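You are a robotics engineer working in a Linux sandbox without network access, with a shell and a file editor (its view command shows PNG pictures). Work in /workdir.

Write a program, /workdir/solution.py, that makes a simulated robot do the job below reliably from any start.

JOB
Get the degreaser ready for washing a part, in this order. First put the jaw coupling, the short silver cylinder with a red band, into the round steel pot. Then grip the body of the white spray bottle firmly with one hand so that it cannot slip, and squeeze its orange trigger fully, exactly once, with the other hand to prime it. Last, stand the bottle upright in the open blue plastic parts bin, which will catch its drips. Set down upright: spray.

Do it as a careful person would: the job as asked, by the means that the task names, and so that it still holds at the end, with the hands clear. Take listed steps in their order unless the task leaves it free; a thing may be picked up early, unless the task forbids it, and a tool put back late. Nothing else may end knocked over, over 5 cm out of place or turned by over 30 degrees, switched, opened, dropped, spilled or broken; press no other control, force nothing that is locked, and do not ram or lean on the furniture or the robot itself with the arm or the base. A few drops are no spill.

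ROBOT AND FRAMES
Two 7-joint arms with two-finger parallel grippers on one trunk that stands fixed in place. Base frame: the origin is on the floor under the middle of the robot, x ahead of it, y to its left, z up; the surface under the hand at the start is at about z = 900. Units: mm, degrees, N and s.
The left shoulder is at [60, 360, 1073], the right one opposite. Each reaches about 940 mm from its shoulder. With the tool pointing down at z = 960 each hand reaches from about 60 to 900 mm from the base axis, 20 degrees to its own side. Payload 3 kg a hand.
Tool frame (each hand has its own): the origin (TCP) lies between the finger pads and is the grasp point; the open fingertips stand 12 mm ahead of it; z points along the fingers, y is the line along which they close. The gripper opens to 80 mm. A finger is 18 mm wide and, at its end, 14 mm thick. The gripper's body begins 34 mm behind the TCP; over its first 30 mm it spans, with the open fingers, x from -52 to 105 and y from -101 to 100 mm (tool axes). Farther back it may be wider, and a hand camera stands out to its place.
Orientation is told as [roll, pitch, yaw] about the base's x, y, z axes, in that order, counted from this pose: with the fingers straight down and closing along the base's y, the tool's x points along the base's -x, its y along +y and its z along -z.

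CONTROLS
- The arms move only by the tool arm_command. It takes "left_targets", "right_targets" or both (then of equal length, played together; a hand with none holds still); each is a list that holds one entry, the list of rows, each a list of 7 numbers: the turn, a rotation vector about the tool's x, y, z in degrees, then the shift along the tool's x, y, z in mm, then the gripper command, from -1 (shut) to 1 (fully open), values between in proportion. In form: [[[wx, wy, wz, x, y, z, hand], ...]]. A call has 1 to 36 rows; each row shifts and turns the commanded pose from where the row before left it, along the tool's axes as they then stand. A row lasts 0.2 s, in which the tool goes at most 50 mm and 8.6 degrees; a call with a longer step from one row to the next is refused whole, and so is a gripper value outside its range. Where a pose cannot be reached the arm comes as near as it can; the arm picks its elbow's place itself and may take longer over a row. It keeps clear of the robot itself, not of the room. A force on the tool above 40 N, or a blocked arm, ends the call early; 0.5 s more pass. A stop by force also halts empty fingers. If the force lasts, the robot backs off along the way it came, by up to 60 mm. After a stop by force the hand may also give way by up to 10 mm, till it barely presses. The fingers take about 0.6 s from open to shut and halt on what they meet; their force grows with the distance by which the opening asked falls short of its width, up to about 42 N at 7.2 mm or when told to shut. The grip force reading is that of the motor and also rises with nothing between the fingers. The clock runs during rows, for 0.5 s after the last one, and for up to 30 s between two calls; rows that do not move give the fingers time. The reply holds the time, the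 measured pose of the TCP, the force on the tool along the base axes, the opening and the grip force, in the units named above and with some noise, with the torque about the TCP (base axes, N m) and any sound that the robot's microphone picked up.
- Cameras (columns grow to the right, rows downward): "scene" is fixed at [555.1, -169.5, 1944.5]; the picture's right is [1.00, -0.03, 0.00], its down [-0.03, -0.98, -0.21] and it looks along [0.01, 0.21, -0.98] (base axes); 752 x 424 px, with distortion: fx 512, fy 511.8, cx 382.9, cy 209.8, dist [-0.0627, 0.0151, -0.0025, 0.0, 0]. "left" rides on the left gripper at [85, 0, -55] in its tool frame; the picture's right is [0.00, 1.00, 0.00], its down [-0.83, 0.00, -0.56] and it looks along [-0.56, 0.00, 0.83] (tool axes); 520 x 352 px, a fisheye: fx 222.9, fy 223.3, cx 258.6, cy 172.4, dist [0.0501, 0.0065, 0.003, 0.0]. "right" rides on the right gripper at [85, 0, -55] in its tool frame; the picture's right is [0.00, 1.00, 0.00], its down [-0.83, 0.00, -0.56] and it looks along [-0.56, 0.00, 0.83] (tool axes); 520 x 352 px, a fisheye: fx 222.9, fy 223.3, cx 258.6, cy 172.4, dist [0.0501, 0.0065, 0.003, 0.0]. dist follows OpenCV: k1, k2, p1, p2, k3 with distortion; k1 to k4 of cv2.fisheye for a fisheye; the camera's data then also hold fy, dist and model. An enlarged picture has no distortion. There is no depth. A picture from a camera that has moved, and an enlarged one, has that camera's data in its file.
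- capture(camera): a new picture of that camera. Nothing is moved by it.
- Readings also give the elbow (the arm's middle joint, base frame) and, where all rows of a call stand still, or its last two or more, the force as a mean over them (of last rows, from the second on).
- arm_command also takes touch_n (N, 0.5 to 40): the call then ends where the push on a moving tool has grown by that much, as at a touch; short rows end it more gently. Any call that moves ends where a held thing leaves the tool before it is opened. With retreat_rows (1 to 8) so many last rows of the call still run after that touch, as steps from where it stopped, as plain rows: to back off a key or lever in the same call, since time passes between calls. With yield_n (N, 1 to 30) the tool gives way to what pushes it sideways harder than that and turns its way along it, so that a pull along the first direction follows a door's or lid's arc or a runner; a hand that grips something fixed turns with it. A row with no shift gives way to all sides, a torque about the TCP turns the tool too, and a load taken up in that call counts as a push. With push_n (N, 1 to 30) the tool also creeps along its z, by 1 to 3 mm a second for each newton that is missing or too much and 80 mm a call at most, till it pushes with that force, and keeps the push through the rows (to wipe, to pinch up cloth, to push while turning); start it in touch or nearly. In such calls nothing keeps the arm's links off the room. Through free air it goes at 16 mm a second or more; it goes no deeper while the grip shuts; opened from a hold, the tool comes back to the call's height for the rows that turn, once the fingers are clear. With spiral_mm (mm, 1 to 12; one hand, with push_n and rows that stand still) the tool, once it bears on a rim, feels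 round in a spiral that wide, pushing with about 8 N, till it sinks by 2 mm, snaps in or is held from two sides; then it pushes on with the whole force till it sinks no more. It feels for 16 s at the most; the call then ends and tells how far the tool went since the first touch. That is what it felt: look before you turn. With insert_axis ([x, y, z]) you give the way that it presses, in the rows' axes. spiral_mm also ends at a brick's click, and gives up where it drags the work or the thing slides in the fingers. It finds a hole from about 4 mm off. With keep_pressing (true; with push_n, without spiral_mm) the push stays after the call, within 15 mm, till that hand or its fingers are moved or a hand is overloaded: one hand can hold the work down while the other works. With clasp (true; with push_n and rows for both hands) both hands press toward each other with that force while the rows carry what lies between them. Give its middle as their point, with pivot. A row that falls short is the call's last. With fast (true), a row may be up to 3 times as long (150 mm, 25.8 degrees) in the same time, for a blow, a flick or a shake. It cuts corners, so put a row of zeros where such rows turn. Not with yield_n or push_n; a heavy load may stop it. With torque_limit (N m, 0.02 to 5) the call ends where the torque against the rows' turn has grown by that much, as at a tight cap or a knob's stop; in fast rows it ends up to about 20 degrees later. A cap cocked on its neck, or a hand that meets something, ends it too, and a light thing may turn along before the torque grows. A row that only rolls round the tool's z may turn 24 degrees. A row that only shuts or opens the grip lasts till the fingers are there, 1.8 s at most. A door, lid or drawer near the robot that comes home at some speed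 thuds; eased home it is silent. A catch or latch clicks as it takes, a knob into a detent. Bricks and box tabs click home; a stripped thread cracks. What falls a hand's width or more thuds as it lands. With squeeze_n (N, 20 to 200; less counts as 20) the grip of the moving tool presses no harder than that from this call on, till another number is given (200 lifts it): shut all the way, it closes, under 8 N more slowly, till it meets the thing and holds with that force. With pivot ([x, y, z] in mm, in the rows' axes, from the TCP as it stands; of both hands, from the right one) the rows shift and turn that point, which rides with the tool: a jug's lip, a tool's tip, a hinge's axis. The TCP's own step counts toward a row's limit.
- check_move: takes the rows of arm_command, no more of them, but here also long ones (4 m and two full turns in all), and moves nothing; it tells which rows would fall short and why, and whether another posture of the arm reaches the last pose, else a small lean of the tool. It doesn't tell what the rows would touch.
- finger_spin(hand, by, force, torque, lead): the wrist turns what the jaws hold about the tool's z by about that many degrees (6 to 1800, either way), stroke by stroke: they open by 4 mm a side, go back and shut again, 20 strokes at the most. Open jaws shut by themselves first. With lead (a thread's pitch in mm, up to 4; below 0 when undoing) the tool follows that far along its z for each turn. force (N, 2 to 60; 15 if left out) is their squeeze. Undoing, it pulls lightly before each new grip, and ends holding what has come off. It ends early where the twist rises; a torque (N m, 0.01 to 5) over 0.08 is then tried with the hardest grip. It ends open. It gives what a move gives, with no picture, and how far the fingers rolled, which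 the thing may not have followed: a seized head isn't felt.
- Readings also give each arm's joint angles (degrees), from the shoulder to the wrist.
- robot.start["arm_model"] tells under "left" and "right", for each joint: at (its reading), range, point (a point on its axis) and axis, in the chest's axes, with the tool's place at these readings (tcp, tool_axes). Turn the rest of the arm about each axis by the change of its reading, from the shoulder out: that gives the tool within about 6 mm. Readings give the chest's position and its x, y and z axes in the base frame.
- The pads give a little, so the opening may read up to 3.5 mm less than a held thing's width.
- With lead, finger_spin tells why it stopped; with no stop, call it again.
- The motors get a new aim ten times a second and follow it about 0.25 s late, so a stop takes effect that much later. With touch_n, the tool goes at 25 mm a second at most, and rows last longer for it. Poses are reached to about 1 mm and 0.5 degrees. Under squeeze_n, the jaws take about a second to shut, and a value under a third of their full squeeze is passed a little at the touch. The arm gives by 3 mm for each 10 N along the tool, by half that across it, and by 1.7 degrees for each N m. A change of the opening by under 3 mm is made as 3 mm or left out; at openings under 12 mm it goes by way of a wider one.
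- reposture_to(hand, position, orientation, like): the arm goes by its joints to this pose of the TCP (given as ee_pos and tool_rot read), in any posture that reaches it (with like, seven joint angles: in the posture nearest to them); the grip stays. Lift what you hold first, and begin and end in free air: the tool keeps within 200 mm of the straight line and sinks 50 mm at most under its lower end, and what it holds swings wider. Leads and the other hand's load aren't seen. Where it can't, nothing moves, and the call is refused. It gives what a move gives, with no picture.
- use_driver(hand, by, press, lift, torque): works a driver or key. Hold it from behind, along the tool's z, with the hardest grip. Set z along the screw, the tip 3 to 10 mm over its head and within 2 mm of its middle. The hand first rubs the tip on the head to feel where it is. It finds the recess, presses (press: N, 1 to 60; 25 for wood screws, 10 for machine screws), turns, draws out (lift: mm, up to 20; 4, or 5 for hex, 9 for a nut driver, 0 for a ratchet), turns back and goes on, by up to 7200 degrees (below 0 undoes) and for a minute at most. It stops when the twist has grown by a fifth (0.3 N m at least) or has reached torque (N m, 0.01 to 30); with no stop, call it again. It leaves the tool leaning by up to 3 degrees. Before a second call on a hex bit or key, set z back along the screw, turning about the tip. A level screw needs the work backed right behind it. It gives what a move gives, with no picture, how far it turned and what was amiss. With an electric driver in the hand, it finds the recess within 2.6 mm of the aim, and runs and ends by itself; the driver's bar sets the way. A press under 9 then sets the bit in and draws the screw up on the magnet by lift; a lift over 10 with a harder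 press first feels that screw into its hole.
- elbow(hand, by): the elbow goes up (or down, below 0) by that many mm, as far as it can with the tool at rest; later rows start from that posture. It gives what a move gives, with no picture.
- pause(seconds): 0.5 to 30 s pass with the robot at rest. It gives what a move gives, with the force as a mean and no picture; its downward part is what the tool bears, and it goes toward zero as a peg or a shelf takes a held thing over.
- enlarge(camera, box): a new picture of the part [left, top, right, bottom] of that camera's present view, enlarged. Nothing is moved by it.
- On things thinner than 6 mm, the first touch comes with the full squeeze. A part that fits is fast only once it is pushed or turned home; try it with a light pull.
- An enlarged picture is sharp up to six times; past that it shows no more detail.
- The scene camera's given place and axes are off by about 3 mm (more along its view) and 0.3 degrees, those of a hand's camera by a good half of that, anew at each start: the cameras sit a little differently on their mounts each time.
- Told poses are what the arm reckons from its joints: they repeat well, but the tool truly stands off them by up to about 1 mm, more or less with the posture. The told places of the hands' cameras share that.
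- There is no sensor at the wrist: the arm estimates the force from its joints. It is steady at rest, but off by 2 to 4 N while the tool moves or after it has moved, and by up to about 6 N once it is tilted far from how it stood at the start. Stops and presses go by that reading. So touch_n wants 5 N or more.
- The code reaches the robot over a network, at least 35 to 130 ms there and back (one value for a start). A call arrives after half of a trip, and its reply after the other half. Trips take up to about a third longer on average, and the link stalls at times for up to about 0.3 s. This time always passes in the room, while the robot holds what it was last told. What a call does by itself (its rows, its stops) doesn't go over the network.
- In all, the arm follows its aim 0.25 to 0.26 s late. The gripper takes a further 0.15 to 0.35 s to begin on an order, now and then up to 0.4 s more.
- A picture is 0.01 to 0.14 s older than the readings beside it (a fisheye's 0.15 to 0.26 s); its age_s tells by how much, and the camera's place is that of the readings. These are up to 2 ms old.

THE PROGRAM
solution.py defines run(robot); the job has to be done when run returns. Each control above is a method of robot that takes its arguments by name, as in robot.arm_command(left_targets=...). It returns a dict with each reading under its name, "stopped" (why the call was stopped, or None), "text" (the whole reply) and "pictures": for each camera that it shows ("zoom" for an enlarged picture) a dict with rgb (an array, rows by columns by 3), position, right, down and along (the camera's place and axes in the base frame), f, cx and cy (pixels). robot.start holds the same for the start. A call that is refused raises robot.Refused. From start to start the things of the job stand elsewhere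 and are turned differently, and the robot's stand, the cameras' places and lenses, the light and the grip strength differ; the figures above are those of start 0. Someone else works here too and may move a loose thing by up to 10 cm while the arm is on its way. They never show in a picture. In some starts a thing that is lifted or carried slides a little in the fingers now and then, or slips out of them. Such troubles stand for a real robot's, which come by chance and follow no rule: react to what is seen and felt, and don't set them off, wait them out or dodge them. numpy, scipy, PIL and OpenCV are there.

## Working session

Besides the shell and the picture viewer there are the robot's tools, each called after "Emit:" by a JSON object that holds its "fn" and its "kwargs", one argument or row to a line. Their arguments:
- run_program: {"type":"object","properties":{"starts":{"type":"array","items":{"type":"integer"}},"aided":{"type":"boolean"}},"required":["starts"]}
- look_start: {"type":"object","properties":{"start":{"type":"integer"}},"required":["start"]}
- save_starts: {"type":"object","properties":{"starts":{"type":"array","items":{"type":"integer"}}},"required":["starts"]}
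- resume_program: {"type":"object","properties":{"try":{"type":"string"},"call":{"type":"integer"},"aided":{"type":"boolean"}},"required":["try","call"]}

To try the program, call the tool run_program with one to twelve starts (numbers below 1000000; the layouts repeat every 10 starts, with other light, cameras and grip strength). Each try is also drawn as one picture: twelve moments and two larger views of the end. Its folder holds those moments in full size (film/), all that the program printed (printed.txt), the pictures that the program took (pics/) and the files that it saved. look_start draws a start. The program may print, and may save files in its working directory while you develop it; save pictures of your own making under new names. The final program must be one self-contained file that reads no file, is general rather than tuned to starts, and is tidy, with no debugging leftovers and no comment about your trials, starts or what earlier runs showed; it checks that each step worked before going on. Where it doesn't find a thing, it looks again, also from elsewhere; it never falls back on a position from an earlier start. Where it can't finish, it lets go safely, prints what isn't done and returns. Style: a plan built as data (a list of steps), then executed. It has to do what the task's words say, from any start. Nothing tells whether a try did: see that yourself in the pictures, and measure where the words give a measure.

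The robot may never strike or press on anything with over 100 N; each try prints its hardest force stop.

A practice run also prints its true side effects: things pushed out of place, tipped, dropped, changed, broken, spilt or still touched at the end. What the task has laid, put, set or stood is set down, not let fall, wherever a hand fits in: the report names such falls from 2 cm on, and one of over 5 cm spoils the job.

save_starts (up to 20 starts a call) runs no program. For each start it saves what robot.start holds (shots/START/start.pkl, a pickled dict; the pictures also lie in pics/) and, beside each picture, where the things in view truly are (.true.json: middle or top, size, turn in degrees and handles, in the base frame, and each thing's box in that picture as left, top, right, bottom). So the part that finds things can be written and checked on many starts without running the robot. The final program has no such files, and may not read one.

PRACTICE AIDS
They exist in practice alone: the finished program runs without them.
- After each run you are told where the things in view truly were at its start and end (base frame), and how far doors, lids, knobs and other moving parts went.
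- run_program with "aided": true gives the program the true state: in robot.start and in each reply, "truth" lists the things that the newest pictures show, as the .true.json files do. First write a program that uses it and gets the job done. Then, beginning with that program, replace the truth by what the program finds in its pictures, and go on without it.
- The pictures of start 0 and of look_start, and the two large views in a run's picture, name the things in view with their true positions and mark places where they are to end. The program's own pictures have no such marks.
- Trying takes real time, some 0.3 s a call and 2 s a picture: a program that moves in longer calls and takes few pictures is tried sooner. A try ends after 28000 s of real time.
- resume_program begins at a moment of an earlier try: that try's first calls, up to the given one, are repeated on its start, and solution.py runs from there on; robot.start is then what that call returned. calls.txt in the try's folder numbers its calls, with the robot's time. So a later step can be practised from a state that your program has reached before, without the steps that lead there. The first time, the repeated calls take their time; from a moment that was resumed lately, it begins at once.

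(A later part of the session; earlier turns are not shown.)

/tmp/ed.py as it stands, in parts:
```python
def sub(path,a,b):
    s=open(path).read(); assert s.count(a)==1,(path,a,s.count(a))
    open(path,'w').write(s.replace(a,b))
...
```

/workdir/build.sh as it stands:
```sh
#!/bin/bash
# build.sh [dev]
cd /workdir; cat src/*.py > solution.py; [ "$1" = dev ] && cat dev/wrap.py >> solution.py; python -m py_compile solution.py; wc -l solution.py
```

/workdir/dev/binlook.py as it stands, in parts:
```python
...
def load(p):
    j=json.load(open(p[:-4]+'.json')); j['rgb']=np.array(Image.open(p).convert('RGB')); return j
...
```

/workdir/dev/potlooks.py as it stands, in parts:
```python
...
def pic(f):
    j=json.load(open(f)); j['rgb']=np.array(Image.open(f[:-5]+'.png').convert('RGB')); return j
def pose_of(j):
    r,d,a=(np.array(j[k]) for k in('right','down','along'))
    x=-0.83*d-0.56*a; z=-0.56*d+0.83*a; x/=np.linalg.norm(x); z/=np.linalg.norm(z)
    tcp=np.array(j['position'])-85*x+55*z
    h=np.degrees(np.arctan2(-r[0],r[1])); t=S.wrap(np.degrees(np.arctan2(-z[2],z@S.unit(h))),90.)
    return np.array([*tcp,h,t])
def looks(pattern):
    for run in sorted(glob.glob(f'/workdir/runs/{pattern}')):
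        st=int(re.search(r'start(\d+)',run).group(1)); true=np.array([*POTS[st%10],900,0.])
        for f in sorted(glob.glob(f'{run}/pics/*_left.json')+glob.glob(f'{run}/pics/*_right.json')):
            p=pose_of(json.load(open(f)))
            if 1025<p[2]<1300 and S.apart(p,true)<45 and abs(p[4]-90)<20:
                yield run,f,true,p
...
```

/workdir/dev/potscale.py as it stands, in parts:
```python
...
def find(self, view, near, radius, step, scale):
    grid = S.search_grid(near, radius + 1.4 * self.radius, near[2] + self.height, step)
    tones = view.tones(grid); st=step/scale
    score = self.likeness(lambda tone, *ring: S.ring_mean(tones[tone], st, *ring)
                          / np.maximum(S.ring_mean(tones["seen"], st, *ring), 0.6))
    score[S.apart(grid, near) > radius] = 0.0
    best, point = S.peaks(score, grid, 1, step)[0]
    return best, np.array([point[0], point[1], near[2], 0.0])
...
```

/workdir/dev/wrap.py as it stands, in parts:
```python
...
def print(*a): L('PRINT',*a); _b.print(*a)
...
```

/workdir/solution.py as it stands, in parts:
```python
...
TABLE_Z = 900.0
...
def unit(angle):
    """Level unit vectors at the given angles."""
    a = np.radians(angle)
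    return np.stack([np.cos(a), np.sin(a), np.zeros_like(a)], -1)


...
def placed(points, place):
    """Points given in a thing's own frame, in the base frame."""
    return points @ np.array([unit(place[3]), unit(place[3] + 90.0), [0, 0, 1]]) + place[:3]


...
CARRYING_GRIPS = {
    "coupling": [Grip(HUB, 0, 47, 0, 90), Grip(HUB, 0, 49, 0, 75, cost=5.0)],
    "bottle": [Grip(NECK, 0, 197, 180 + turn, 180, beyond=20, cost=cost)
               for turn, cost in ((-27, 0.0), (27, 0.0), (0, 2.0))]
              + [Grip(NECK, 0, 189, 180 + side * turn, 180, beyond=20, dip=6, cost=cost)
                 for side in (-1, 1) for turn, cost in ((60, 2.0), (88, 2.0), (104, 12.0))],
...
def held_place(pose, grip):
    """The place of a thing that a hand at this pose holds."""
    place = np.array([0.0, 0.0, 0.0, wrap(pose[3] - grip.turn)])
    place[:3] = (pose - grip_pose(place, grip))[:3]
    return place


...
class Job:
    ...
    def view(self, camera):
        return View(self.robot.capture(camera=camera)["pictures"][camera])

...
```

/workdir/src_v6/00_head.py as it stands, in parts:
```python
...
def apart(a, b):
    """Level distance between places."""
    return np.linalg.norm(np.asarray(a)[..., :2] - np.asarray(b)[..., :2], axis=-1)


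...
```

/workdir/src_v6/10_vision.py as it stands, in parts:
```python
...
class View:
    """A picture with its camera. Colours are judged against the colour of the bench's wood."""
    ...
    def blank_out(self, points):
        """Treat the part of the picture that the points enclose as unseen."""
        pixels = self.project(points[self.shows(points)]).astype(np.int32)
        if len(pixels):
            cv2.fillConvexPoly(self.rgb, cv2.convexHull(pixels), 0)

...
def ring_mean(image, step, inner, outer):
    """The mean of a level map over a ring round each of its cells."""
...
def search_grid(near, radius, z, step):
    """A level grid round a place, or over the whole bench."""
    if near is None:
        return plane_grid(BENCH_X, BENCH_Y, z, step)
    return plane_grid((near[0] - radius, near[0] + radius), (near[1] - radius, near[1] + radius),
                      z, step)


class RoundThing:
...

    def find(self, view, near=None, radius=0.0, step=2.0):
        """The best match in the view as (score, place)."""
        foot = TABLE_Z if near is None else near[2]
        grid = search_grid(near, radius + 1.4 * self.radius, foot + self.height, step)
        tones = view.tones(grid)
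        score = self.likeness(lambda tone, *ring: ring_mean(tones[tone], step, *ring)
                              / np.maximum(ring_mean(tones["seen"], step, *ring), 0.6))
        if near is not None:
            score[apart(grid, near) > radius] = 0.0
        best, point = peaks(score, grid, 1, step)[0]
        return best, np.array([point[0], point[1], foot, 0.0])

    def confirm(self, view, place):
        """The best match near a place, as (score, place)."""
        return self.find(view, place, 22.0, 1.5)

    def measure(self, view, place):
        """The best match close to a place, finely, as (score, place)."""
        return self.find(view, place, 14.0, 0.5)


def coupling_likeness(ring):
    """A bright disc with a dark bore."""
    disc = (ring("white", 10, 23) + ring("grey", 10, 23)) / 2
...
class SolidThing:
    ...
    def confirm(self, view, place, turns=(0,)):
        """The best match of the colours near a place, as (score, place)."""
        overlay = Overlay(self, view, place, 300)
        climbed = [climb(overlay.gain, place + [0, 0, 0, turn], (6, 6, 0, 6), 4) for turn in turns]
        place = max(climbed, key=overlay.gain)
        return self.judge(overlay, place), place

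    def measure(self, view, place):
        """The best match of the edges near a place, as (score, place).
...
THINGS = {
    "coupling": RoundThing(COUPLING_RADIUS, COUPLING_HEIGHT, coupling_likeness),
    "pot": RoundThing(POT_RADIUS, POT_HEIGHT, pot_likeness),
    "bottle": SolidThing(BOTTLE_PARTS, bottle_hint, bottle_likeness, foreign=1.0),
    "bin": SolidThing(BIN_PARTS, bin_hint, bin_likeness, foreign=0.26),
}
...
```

```bash
cd /workdir; python3 - <<'E'
import json
for s in (210,180):
    j=json.load(open(f'/workdir/shots/{s}/pics/000_scene.true.json'))
    it=j if isinstance(j,list) else j.get('things',j)
    for t in it:
        if 'pot' in t['name'] or 'coupl' in t['name']: print(s,t)
E
cat > dev/cplscale.py <<'E'
import sys,time; sys.path.insert(0,'/workdir/dev'); sys.path.insert(0,'/workdir')
from potscale import *
C={}
for s in range(10):
    j=json.load(open(f'/workdir/shots/{s}/pics/000_scene.true.json'))
    it=j if isinstance(j,list) else j.get('things',j)
    for t in it:
        if 'coupl' in t['name']: C[s]=t['centre'][:2]
SC=(0.96,0.98,1.0,1.02,1.04)
E_=[]
for pat in sys.argv[1:]:
  for run in sorted(glob.glob(f'/workdir/runs/{pat}')):
    st=int(re.search(r'start(\d+)',run).group(1)); true=np.array([*C[st%10],900,0.]); n=0
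    for f in sorted(glob.glob(f'{run}/pics/*_left.json')+glob.glob(f'{run}/pics/*_right.json')):
        p=pose_of(json.load(open(f)))
        if 980<p[2]<1070 and S.apart(p,true)<20 and abs(p[4]-90)<20:
            v=S.View(pic(f)); r=[find(S.THINGS['coupling'],v,true,14,0.5,s) for s in SC]
            b=int(np.argmax([x[0] for x in r])); n+=1
            if r[2][0]<0.3 and r[b][0]<0.3: break
            e0,e1=(r[2][1]-true)[:2],(r[b][1]-true)[:2]; E_.append((p[2],np.hypot(*e0),np.hypot(*e1)))
            print(run.split('/')[-1],f.split('/')[-1][:-5],'z',round(p[2]),'t',round(p[4]),'| fixed %.2f'%r[2][0],np.round(e0,1),'| scale',SC[b],'%.2f'%r[b][0],np.round(e1,1))
            if n==2: break
E_=np.array(E_)
for m in (E_[:,0]>1020,E_[:,0]<1020): print(m.sum(),E_[m,1:].mean(0),E_[m,1:].max(0))
E
python3 dev/cplscale.py '057*' '056*' '053*'
```

```text
210 {'name': 'jaw coupling', 'centre': [775.0, -229.0, 928.0], 'size': [52.0, 52.0, 56.0], 'yaw': 113.0, 'tilt': 0, 'foot_top_z': [900.0, 956.0], 'box': [466, 335, 504, 383]}
210 {'name': 'oil pot', 'centre': [574.0, 49.0, 940.0], 'size': [98.0, 93.0, 80.0], 'yaw': -29.0, 'tilt': 0, 'foot_top_z': [900.0, 980.0], 'box': [360, 213, 407, 268]}
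180 {'name': 'jaw coupling', 'centre': [775.0, -229.0, 928.0], 'size': [52.0, 52.0, 56.0], 'yaw': 113.0, 'tilt': 0, 'foot_top_z': [900.0, 956.0], 'box': [398, 312, 423, 339]}
180 {'name': 'oil pot', 'centre': [574.0, 49.0, 940.0], 'size': [98.0, 93.0, 80.0], 'yaw': -29.0, 'tilt': 0, 'foot_top_z': [900.0, 980.0], 'box': [362, 160, 405, 202]}
057_start210 016_right z 1061 t 90 | fixed 0.88 [-0.4  0.6] | scale 1.04 0.94 [-0.4  0.1]
057_start210 019_right z 996 t 90 | fixed 0.78 [3.1 1.6] | scale 1.04 0.87 [1.6 0.6]
057_start211 019_right z 1061 t 90 | fixed 0.96 [0.1 1.6] | scale 1.04 0.96 [-0.4  1.6]
057_start211 022_right z 996 t 90 | fixed 0.92 [-0.4  1.6] | scale 1.04 0.94 [-0.4  1.6]
057_start212 020_left z 1063 t 75 | fixed 0.88 [ 0.1 -3.4] | scale 1.04 0.91 [ 0.1 -3.9]
057_start212 024_left z 997 t 75 | fixed 0.84 [ 2.1 -3.4] | scale 1.04 0.89 [ 1.6 -4.4]
057_start213 020_right z 1062 t 90 | fixed 0.90 [ 1.1 -0.4] | scale 1.04 0.94 [ 1.1 -0.4]
057_start213 024_right z 996 t 90 | fixed 0.81 [1.1 0.1] | scale 1.04 0.89 [ 1.6 -0.4]
057_start214 020_right z 1061 t 90 | fixed 0.93 [-0.9  1.6] | scale 1.04 0.94 [-0.9  1.1]
057_start215 017_right z 1060 t 90 | fixed 0.94 [-0.4 -1.4] | scale 1.02 0.94 [-0.4 -1.4]
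057_start215 020_right z 996 t 90 | fixed 0.93 [-1.9 -0.4] | scale 1.0 0.93 [-1.9 -0.4]
057_start216 017_right z 1061 t 90 | fixed 0.91 [-2.9 -2.9] | scale 1.04 0.93 [-2.9 -2.9]
057_start217 071_right z 1061 t 90 | fixed 0.90 [-1.4  0.6] | scale 1.04 0.93 [-1.4  0.1]
057_start218 020_left z 1063 t 75 | fixed 0.88 [-0.9 -0.4] | scale 1.04 0.91 [-0.9 -0.4]
057_start218 023_left z 997 t 75 | fixed 0.80 [ 2.1 -1.4] | scale 1.04 0.86 [ 0.6 -1.4]
057_start219 017_right z 1064 t 75 | fixed 0.86 [ 1.1 -0.9] | scale 1.02 0.87 [ 1.1 -0.9]
057_start219 021_right z 997 t 75 | fixed 0.73 [ 1.1 -2.9] | scale 1.04 0.75 [ 1.6 -2.4]
057_start222 017_left z 1063 t 75 | fixed 0.91 [-2.4  1.1] | scale 1.04 0.93 [-2.4  1.1]
057_start222 020_left z 997 t 75 | fixed 0.88 [-2.4  2.1] | scale 1.04 0.91 [-2.4  1.6]
057_start229 017_right z 1062 t 75 | fixed 0.88 [ 1.1 -1.9] | scale 1.02 0.88 [ 1.1 -1.9]
056_start180 020_right z 1061 t 90 | fixed 0.93 [-0.4 -0.4] | scale 1.04 0.94 [-0.4 -0.4]
056_start180 024_right z 996 t 90 | fixed 0.90 [-0.4  0.1] | scale 1.04 0.92 [-0.4  0.1]
056_start181 021_right z 1061 t 90 | fixed 0.93 [-1.4 -0.9] | scale 1.02 0.93 [-1.4 -0.9]
056_start181 025_right z 996 t 90 | fixed 0.91 [-2.4 -0.9] | scale 1.02 0.92 [-1.9 -0.9]
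056_start182 020_left z 1062 t 75 | fixed 0.94 [0.1 0.1] | scale 1.04 0.95 [0.1 0.1]
056_start182 024_left z 998 t 75 | fixed 0.93 [0.6 0.6] | scale 1.04 0.95 [0.6 0.1]
056_start183 017_right z 1060 t 90 | fixed 0.92 [-2.4  0.1] | scale 1.04 0.94 [-2.4  0.1]
056_start183 021_right z 996 t 90 | fixed 0.89 [-1.9  0.6] | scale 1.04 0.92 [-1.9  0.6]
056_start184 021_right z 1060 t 90 | fixed 0.94 [-2.4 -1.9] | scale 1.04 0.95 [-2.4 -1.9]
056_start184 025_right z 996 t 90 | fixed 0.92 [-1.9 -1.4] | scale 1.04 0.94 [-1.9 -1.4]
056_start185 018_right z 1061 t 90 | fixed 0.93 [ 0.1 -0.9] | scale 1.04 0.94 [ 0.1 -0.9]
056_start186 017_right z 1061 t 90 | fixed 0.92 [ 1.6 -2.4] | scale 1.04 0.94 [ 1.6 -2.4]
056_start186 020_right z 996 t 90 | fixed 0.87 [ 2.1 -1.9] | scale 1.04 0.91 [ 2.1 -1.9]
056_start187 071_right z 1061 t 90 | fixed 0.90 [-0.9  2.1] | scale 1.04 0.92 [-0.9  2.1]
056_start187 075_right z 996 t 90 | fixed 0.87 [0.1 1.6] | scale 1.04 0.92 [0.1 1.6]
056_start188 019_left z 1060 t 90 | fixed 0.92 [-1.4  0.6] | scale 1.02 0.92 [-1.4  0.6]
056_start188 023_left z 995 t 90 | fixed 0.83 [-1.9  1.1] | scale 1.04 0.85 [-1.9  1.1]
056_start189 020_right z 1062 t 75 | fixed 0.84 [ 1.1 -2.4] | scale 1.04 0.88 [ 1.1 -2.4]
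056_start192 019_left z 1063 t 75 | fixed 0.92 [-0.4 -0.4] | scale 1.04 0.93 [-0.4 -0.9]
056_start192 023_left z 997 t 75 | fixed 0.90 [-0.4  0.1] | scale 1.04 0.91 [-0.9 -0.4]
056_start202 019_left z 1063 t 75 | fixed 0.89 [-1.9  0.1] | scale 1.04 0.94 [-1.9 -0.9]
056_start202 022_left z 998 t 75 | fixed 0.84 [ 1.6 -0.4] | scale 1.04 0.89 [ 0.6 -1.4]
053_start160 017_right z 1061 t 90 | fixed 0.92 [-1.9 -1.4] | scale 1.02 0.93 [-1.9 -1.4]
053_start160 021_right z 996 t 90 | fixed 0.90 [-2.9 -1.9] | scale 1.0 0.90 [-2.9 -1.9]
053_start161 019_right z 1061 t 90 | fixed 0.93 [-0.4 -1.4] | scale 1.02 0.94 [-0.4 -1.4]
053_start161 023_right z 996 t 90 | fixed 0.90 [-0.4 -1.4] | scale 1.04 0.92 [-0.4 -1.4]
053_start162 018_right z 1061 t 90 | fixed 0.91 [ 1.1 -0.9] | scale 1.04 0.94 [ 1.1 -1.4]
053_start162 022_right z 995 t 90 | fixed 0.87 [ 2.1 -1.4] | scale 1.04 0.91 [ 1.6 -1.9]
053_start163 019_right z 1061 t 90 | fixed 0.85 [ 1.1 -0.9] | scale 1.04 0.90 [ 1.1 -0.9]
053_start164 017_right z 1060 t 90 | fixed 0.93 [1.1 0.1] | scale 1.04 0.95 [1.1 0.1]
053_start164 021_right z 997 t 90 | fixed 0.90 [2.1 0.6] | scale 1.04 0.93 [2.1 0.6]
053_start165 017_right z 1062 t 90 | fixed 0.90 [1.1 2.1] | scale 1.04 0.92 [1.1 2.1]
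053_start166 019_right z 1061 t 90 | fixed 0.88 [-1.9 -0.4] | scale 1.04 0.92 [-1.9 -0.4]
053_start166 023_right z 996 t 89 | fixed 0.81 [-1.4  0.1] | scale 1.04 0.88 [-0.9  0.1]
053_start167 071_right z 1061 t 90 | fixed 0.89 [-0.9  0.1] | scale 1.04 0.94 [-0.9 -0.4]
053_start167 075_right z 995 t 90 | fixed 0.83 [ 2.6 -1.9] | scale 1.04 0.90 [ 1.1 -1.4]
053_start168 019_left z 1060 t 90 | fixed 0.92 [-0.9 -1.9] | scale 1.04 0.94 [-0.9 -2.4]
053_start168 023_left z 995 t 90 | fixed 0.78 [-0.4 -1.9] | scale 1.04 0.84 [-0.9 -2.4]
053_start169 019_right z 1064 t 75 | fixed 0.84 [ 0.6 -0.4] | scale 1.04 0.86 [ 0.6 -0.4]
053_start169 023_right z 998 t 75 | fixed 0.53 [-0.4 -1.9] | scale 1.04 0.58 [-0.4 -0.9]
053_start171 019_right z 1061 t 90 | fixed 0.93 [-2.4  0.6] | scale 1.02 0.93 [-2.4  0.6]
053_start172 021_left z 1063 t 75 | fixed 0.93 [-1.4  1.6] | scale 1.04 0.94 [-1.4  1.1]
053_start172 025_left z 997 t 75 | fixed 0.90 [-1.4  1.1] | scale 1.04 0.92 [-1.4  0.6]
36 [1.7777563  1.80208344] [4.10121933 4.10121933]
27 [2.14007244 1.95871038] [3.99624824 4.68187996]
```

```bash
cd /workdir; cat /tmp/ed.py; python3 - <<'E'
p='/workdir/src/10_vision.py'; s=open(p).read()
old=s[s.index('    def find(self, view, near=None, radius=0.0, step=2.0):'):s.index('        if near is not None:\n            score[apart(grid, near) > radius] = 0.0')]
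new='''    def _scores(self, tones, step):
        return self.likeness(lambda tone, *ring: ring_mean(tones[tone], step, *ring)
                             / np.maximum(ring_mean(tones["seen"], step, *ring), 0.6))

    def find(self, view, near=None, radius=0.0, step=2.0, scales=(1.0,)):
        """The best match in the view as (score, place)."""
        foot = TABLE_Z if near is None else near[2]
        grid = search_grid(near, radius + 1.4 * self.radius, foot + self.height, step)
        tones = view.tones(grid)
        score = np.max([self._scores(tones, step / scale) for scale in scales], 0)
'''
s=s.replace(old,new)
old='''        """The best match close to a place, finely, as (score, place)."""
        return self.find(view, place, 14.0, 0.5)
'''
new='''        """The best match close to a place, finely, as (score, place).

        From near by, the error of the camera's place makes the thing look larger or smaller.
        """
        return self.find(view, place, 14.0, 0.5, scales=(0.96, 0.98, 1.0, 1.02, 1.04))
'''
assert old in s
s=s.replace(old,new); open(p,'w').write(s)
E
./build.sh; diff solution.py solution_final_v6.py
cat > dev/falsefinds.py <<'E'
import sys,time; sys.path.insert(0,'/workdir/dev'); sys.path.insert(0,'/workdir')
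from potlooks import *
import solution_final_v6 as O
from multiprocessing import Pool
def sight(M,v,name,last):
    t=M.THINGS[name]; s,p=t.measure(v,last)
    if s<M.FAINT: s,p=t.measure(v,t.confirm(v,last)[1])
    return s,p
def one(a):
    run,f,true,p=a
    v=S.View(pic(f)); grip=S.CARRYING_GRIPS['coupling'][0 if p[4]>82 else 1]
    held=S.held_place(p,grip); v.blank_out(S.placed(S.THINGS['coupling'].outline,held-[0,0,6,0]))
    out=[]
    for d in (10,20,30,45,70):
        for a in range(20,360,90):
            last=true+np.append(d*S.unit(float(a)),0); row=[d]
            for M in (O,S):
                s,q=sight(M,v,'pot',last); row+= [s,S.apart(q,true)]
            out.append(row)
    return out
if __name__=='__main__':
    L=[l for l in looks('057*') if 1058<l[3][2]<1070 and S.apart(l[3],l[2])<12]
    t=time.time(); v=S.View(pic(L[0][1])); S.THINGS['pot'].measure(v,L[0][2]); print('measure s',time.time()-t,len(L))
    with Pool(4) as P: R=np.array(sum(P.map(one,L),[]))
    for d in (10,20,30,45,70):
        r=R[R[:,0]==d]
        print(d,len(r),'old: right %d wrong %d none %d'%(((r[:,1]>=.28)&(r[:,2]<7)).sum(),((r[:,1]>=.28)&(r[:,2]>=7)).sum(),(r[:,1]<.28).sum()),
          '| new: right %d wrong %d none %d'%(((r[:,3]>=.28)&(r[:,4]<7)).sum(),((r[:,3]>=.28)&(r[:,4]>=7)).sum(),(r[:,3]<.28).sum()),
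          'wrong new', np.round(r[(r[:,3]>=.28)&(r[:,4]>=7)][:6,3:],2).tolist())
E
nproc; OMP_NUM_THREADS=1 python3 dev/falsefinds.py
```

```text
def sub(path,a,b):
    s=open(path).read(); assert s.count(a)==1,(path,a,s.count(a))
    open(path,'w').write(s.replace(a,b))
def between(path,a,b,new):
    s=open(path).read(); assert s.count(a)==1,(path,a,s.count(a)); i=s.index(a); j=s.index(b,i) if b else len(s)
    open(path,'w').write(s[:i]+new+s[j:])
1545 solution.py
223,227c223
<     def _scores(self, tones, step):
<         return self.likeness(lambda tone, *ring: ring_mean(tones[tone], step, *ring)
<                              / np.maximum(ring_mean(tones["seen"], step, *ring), 0.6))
< 
<     def find(self, view, near=None, radius=0.0, step=2.0, scales=(1.0,)):
---
>     def find(self, view, near=None, radius=0.0, step=2.0):
232c228,229
<         score = np.max([self._scores(tones, step / scale) for scale in scales], 0)
---
>         score = self.likeness(lambda tone, *ring: ring_mean(tones[tone], step, *ring)
>                               / np.maximum(ring_mean(tones["seen"], step, *ring), 0.6))
243,247c240,241
<         """The best match close to a place, finely, as (score, place).
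< 
<         From near by, the error of the camera's place makes the thing look larger or smaller.
<         """
<         return self.find(view, place, 14.0, 0.5, scales=(0.96, 0.98, 1.0, 1.02, 1.04))
---
>         """The best match close to a place, finely, as (score, place)."""
>         return self.find(view, place, 14.0, 0.5)
2
measure s 0.5558805465698242 12
10 48 old: right 48 wrong 0 none 0 | new: right 48 wrong 0 none 0 wrong new []
20 48 old: right 43 wrong 5 none 0 | new: right 38 wrong 10 none 0 wrong new [[0.45, 7.2], [0.41, 8.49], [0.51, 8.83], [0.38, 14.78], [0.4, 9.01], [0.41, 9.31]]
30 48 old: right 47 wrong 0 none 1 | new: right 45 wrong 3 none 0 wrong new [[0.3, 17.1], [0.3, 20.69], [0.32, 16.48]]
45 48 old: right 0 wrong 5 none 43 | new: right 0 wrong 13 none 35 wrong new [[0.3, 10.72], [0.35, 10.92], [0.41, 12.92], [0.29, 17.11], [0.38, 15.09], [0.39, 10.23]]
70 48 old: right 0 wrong 0 none 48 | new: right 0 wrong 0 none 48 wrong new []
```

```bash
cd /workdir; python3 - <<'E'
import sys; sys.path.insert(0,'/tmp')
from ed import *
sub('/workdir/src/10_vision.py','''        From near by, the error of the camera's place makes the thing look larger or smaller.
        """
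        return self.find(view, place, 14.0, 0.5, scales=(0.96, 0.98, 1.0, 1.02, 1.04))
''','''        From near by, the error of the camera's place makes the thing look larger or smaller.
        A match at the very edge of the search is only the flank of one farther off.
        """
        score, found = self.find(view, place, 22.0, 0.6, scales=(0.96, 0.98, 1.0, 1.02, 1.04))
        return (score if apart(found, place) < 21.0 else 0.0), found
''')
E
./build.sh; sed -i 's/for d in (10,20,30,45,70)/for d in (0,15,25,35,45,55,70)/g' dev/falsefinds.py; OMP_NUM_THREADS=1 timeout 570 python3 dev/falsefinds.py
```

```text
1547 solution.py
measure s 0.3568389415740967 12
0 48 old: right 48 wrong 0 none 0 | new: right 48 wrong 0 none 0 wrong new []
15 48 old: right 48 wrong 0 none 0 | new: right 48 wrong 0 none 0 wrong new []
25 48 old: right 42 wrong 6 none 0 | new: right 47 wrong 1 none 0 wrong new [[0.3, 10.4]]
35 48 old: right 43 wrong 0 none 5 | new: right 45 wrong 3 none 0 wrong new [[0.3, 17.08], [0.34, 18.45], [0.32, 15.6]]
45 48 old: right 0 wrong 5 none 43 | new: right 4 wrong 0 none 44 wrong new []
55 48 old: right 0 wrong 0 none 48 | new: right 0 wrong 2 none 46 wrong new [[0.3, 17.21], [0.32, 14.94]]
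70 48 old: right 0 wrong 0 none 48 | new: right 0 wrong 0 none 48 wrong new []
```

```bash
cd /workdir; ./build.sh; diff solution_final_v6.py solution.py; cat > dev/recheck.py <<'E'
"""Old against new measure of the round things on the pictures of earlier tries."""
import sys; sys.path.insert(0,'/workdir/dev'); sys.path.insert(0,'/workdir')
from potlooks import *
import solution_final_v6 as O
C={}
for s in range(10):
    j=json.load(open(f'/workdir/shots/{s}/pics/000_scene.true.json'))
    for t in (j if isinstance(j,list) else j.get('things',j)):
        if 'coupl' in t['name']: C[s]=t['centre'][:2]
def both(v,name,last):
    out=[]
    for M in (O,S):
        t=M.THINGS[name]; s,p=t.measure(v,last)
        if s<M.FAINT: s,p=t.measure(v,t.confirm(v,last)[1])
        out+=[s,S.apart(p,last)]
    return out
R={'pot, loaded':[],'pot, after':[],'coupling in pot':[],'coupling on bench':[]}
for pat in ('057*','056*','053*'):
    for run,f,true,p in looks(pat):
        v=S.View(pic(f)); tag=run.split('/')[-1]+' '+f.split('/')[-1][:-5]
        if 1070<p[2]<1100:
            R['pot, after'].append((tag,both(v,'pot',true)))
            R['coupling in pot'].append((tag,both(v,'coupling',np.array([p[0],p[1],906.,0]))))
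        else:
            grip=S.CARRYING_GRIPS['coupling'][0 if p[4]>82 else 1]
            v.blank_out(S.placed(S.THINGS['coupling'].outline,S.held_place(p,grip)-[0,0,6,0]))
            R['pot, loaded'].append((tag,both(v,'pot',true)))
    for run in sorted(glob.glob(f'/workdir/runs/{pat}')):
        st=int(re.search(r'start(\d+)',run).group(1)); true=np.array([*C[st%10],900,0.]); n=0
        for f in sorted(glob.glob(f'{run}/pics/*_left.json')+glob.glob(f'{run}/pics/*_right.json')):
            p=pose_of(json.load(open(f)))
            if 980<p[2]<1070 and S.apart(p,true)<20 and abs(p[4]-90)<20 and n<2:
                n+=1; R['coupling on bench'].append((run.split('/')[-1]+' '+f.split('/')[-1][:-5],both(S.View(pic(f)),'coupling',true)))
for k,rows in R.items():
    a=np.array([r for _,r in rows])
    for lab,c in (('old',0),('new',2)):
        ok=a[:,c]>=.28
        print(k,lab,'n',len(a),'found',ok.sum(),'mean err %.1f max %.1f'%(a[ok,c+1].mean(),a[ok,c+1].max()),'min score %.2f'%a[ok,c].min())
    for tag,r in rows:
        if (r[0]>=.28)!=(r[2]>=.28) or (r[2]>=.28 and abs(r[1]-r[3])>3): print('   differs',tag,np.round(r,2))
E
OMP_NUM_THREADS=1 timeout 560 python3 dev/recheck.py
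```

```text
1547 solution.py
223c223,227
<     def find(self, view, near=None, radius=0.0, step=2.0):
---
>     def _scores(self, tones, step):
>         return self.likeness(lambda tone, *ring: ring_mean(tones[tone], step, *ring)
>                              / np.maximum(ring_mean(tones["seen"], step, *ring), 0.6))
> 
>     def find(self, view, near=None, radius=0.0, step=2.0, scales=(1.0,)):
228,229c232
<         score = self.likeness(lambda tone, *ring: ring_mean(tones[tone], step, *ring)
<                               / np.maximum(ring_mean(tones["seen"], step, *ring), 0.6))
---
>         score = np.max([self._scores(tones, step / scale) for scale in scales], 0)
240,241c243,249
<         """The best match close to a place, finely, as (score, place)."""
<         return self.find(view, place, 14.0, 0.5)
---
>         """The best match close to a place, finely, as (score, place).
> 
>         From near by, the error of the camera's place makes the thing look larger or smaller.
>         A match at the very edge of the search is only the flank of one farther off.
>         """
>         score, found = self.find(view, place, 22.0, 0.6, scales=(0.96, 0.98, 1.0, 1.02, 1.04))
>         return (score if apart(found, place) < 21.0 else 0.0), found
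pot, loaded old n 80 found 76 mean err 2.7 max 12.5 min score 0.28
pot, loaded new n 80 found 80 mean err 2.4 max 5.0 min score 0.33
   differs 057_start210 033_right [ 0.35 12.54  0.55  1.56]
   differs 057_start210 042_right [ 0.22 16.86  0.36  3.7 ]
   differs 057_start210 053_right [0.24 5.36 0.33 3.25]
   differs 057_start210 058_right [0.28 5.6  0.41 3.7 ]
   differs 057_start210 064_right [0.28 5.13 0.39 3.7 ]
pot, after old n 72 found 72 mean err 2.9 max 8.5 min score 0.58
pot, after new n 72 found 72 mean err 2.7 max 7.7 min score 0.88
   differs 057_start210 126_right [0.58 8.47 0.92 5.3 ]
   differs 057_start210 128_right [0.59 8.47 0.92 5.3 ]
coupling in pot old n 72 found 72 mean err 2.7 max 8.8 min score 0.94
coupling in pot new n 72 found 72 mean err 2.8 max 8.9 min score 0.94
coupling on bench old n 72 found 63 mean err 1.9 max 4.1 min score 0.53
coupling on bench new n 72 found 63 mean err 1.9 max 4.7 min score 0.58
```

```bash
cd /workdir; cp solution.py solution_v7.py; rm -rf src_v7; cp -r src src_v7; awk 'length>100' solution.py | wc -l; python3 -m pyflakes solution.py 2>&1 | head -3; grep -nE "open\(|print\(|truth" solution.py
```

```text
0
python3.13: No module named pyflakes
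1515:    print("Setback:", setback)
1523:        print("While letting go:", trouble)
1532:                print("Done:", steps.pop(0).aim)
1547:        print("Not done:", step.aim)
```

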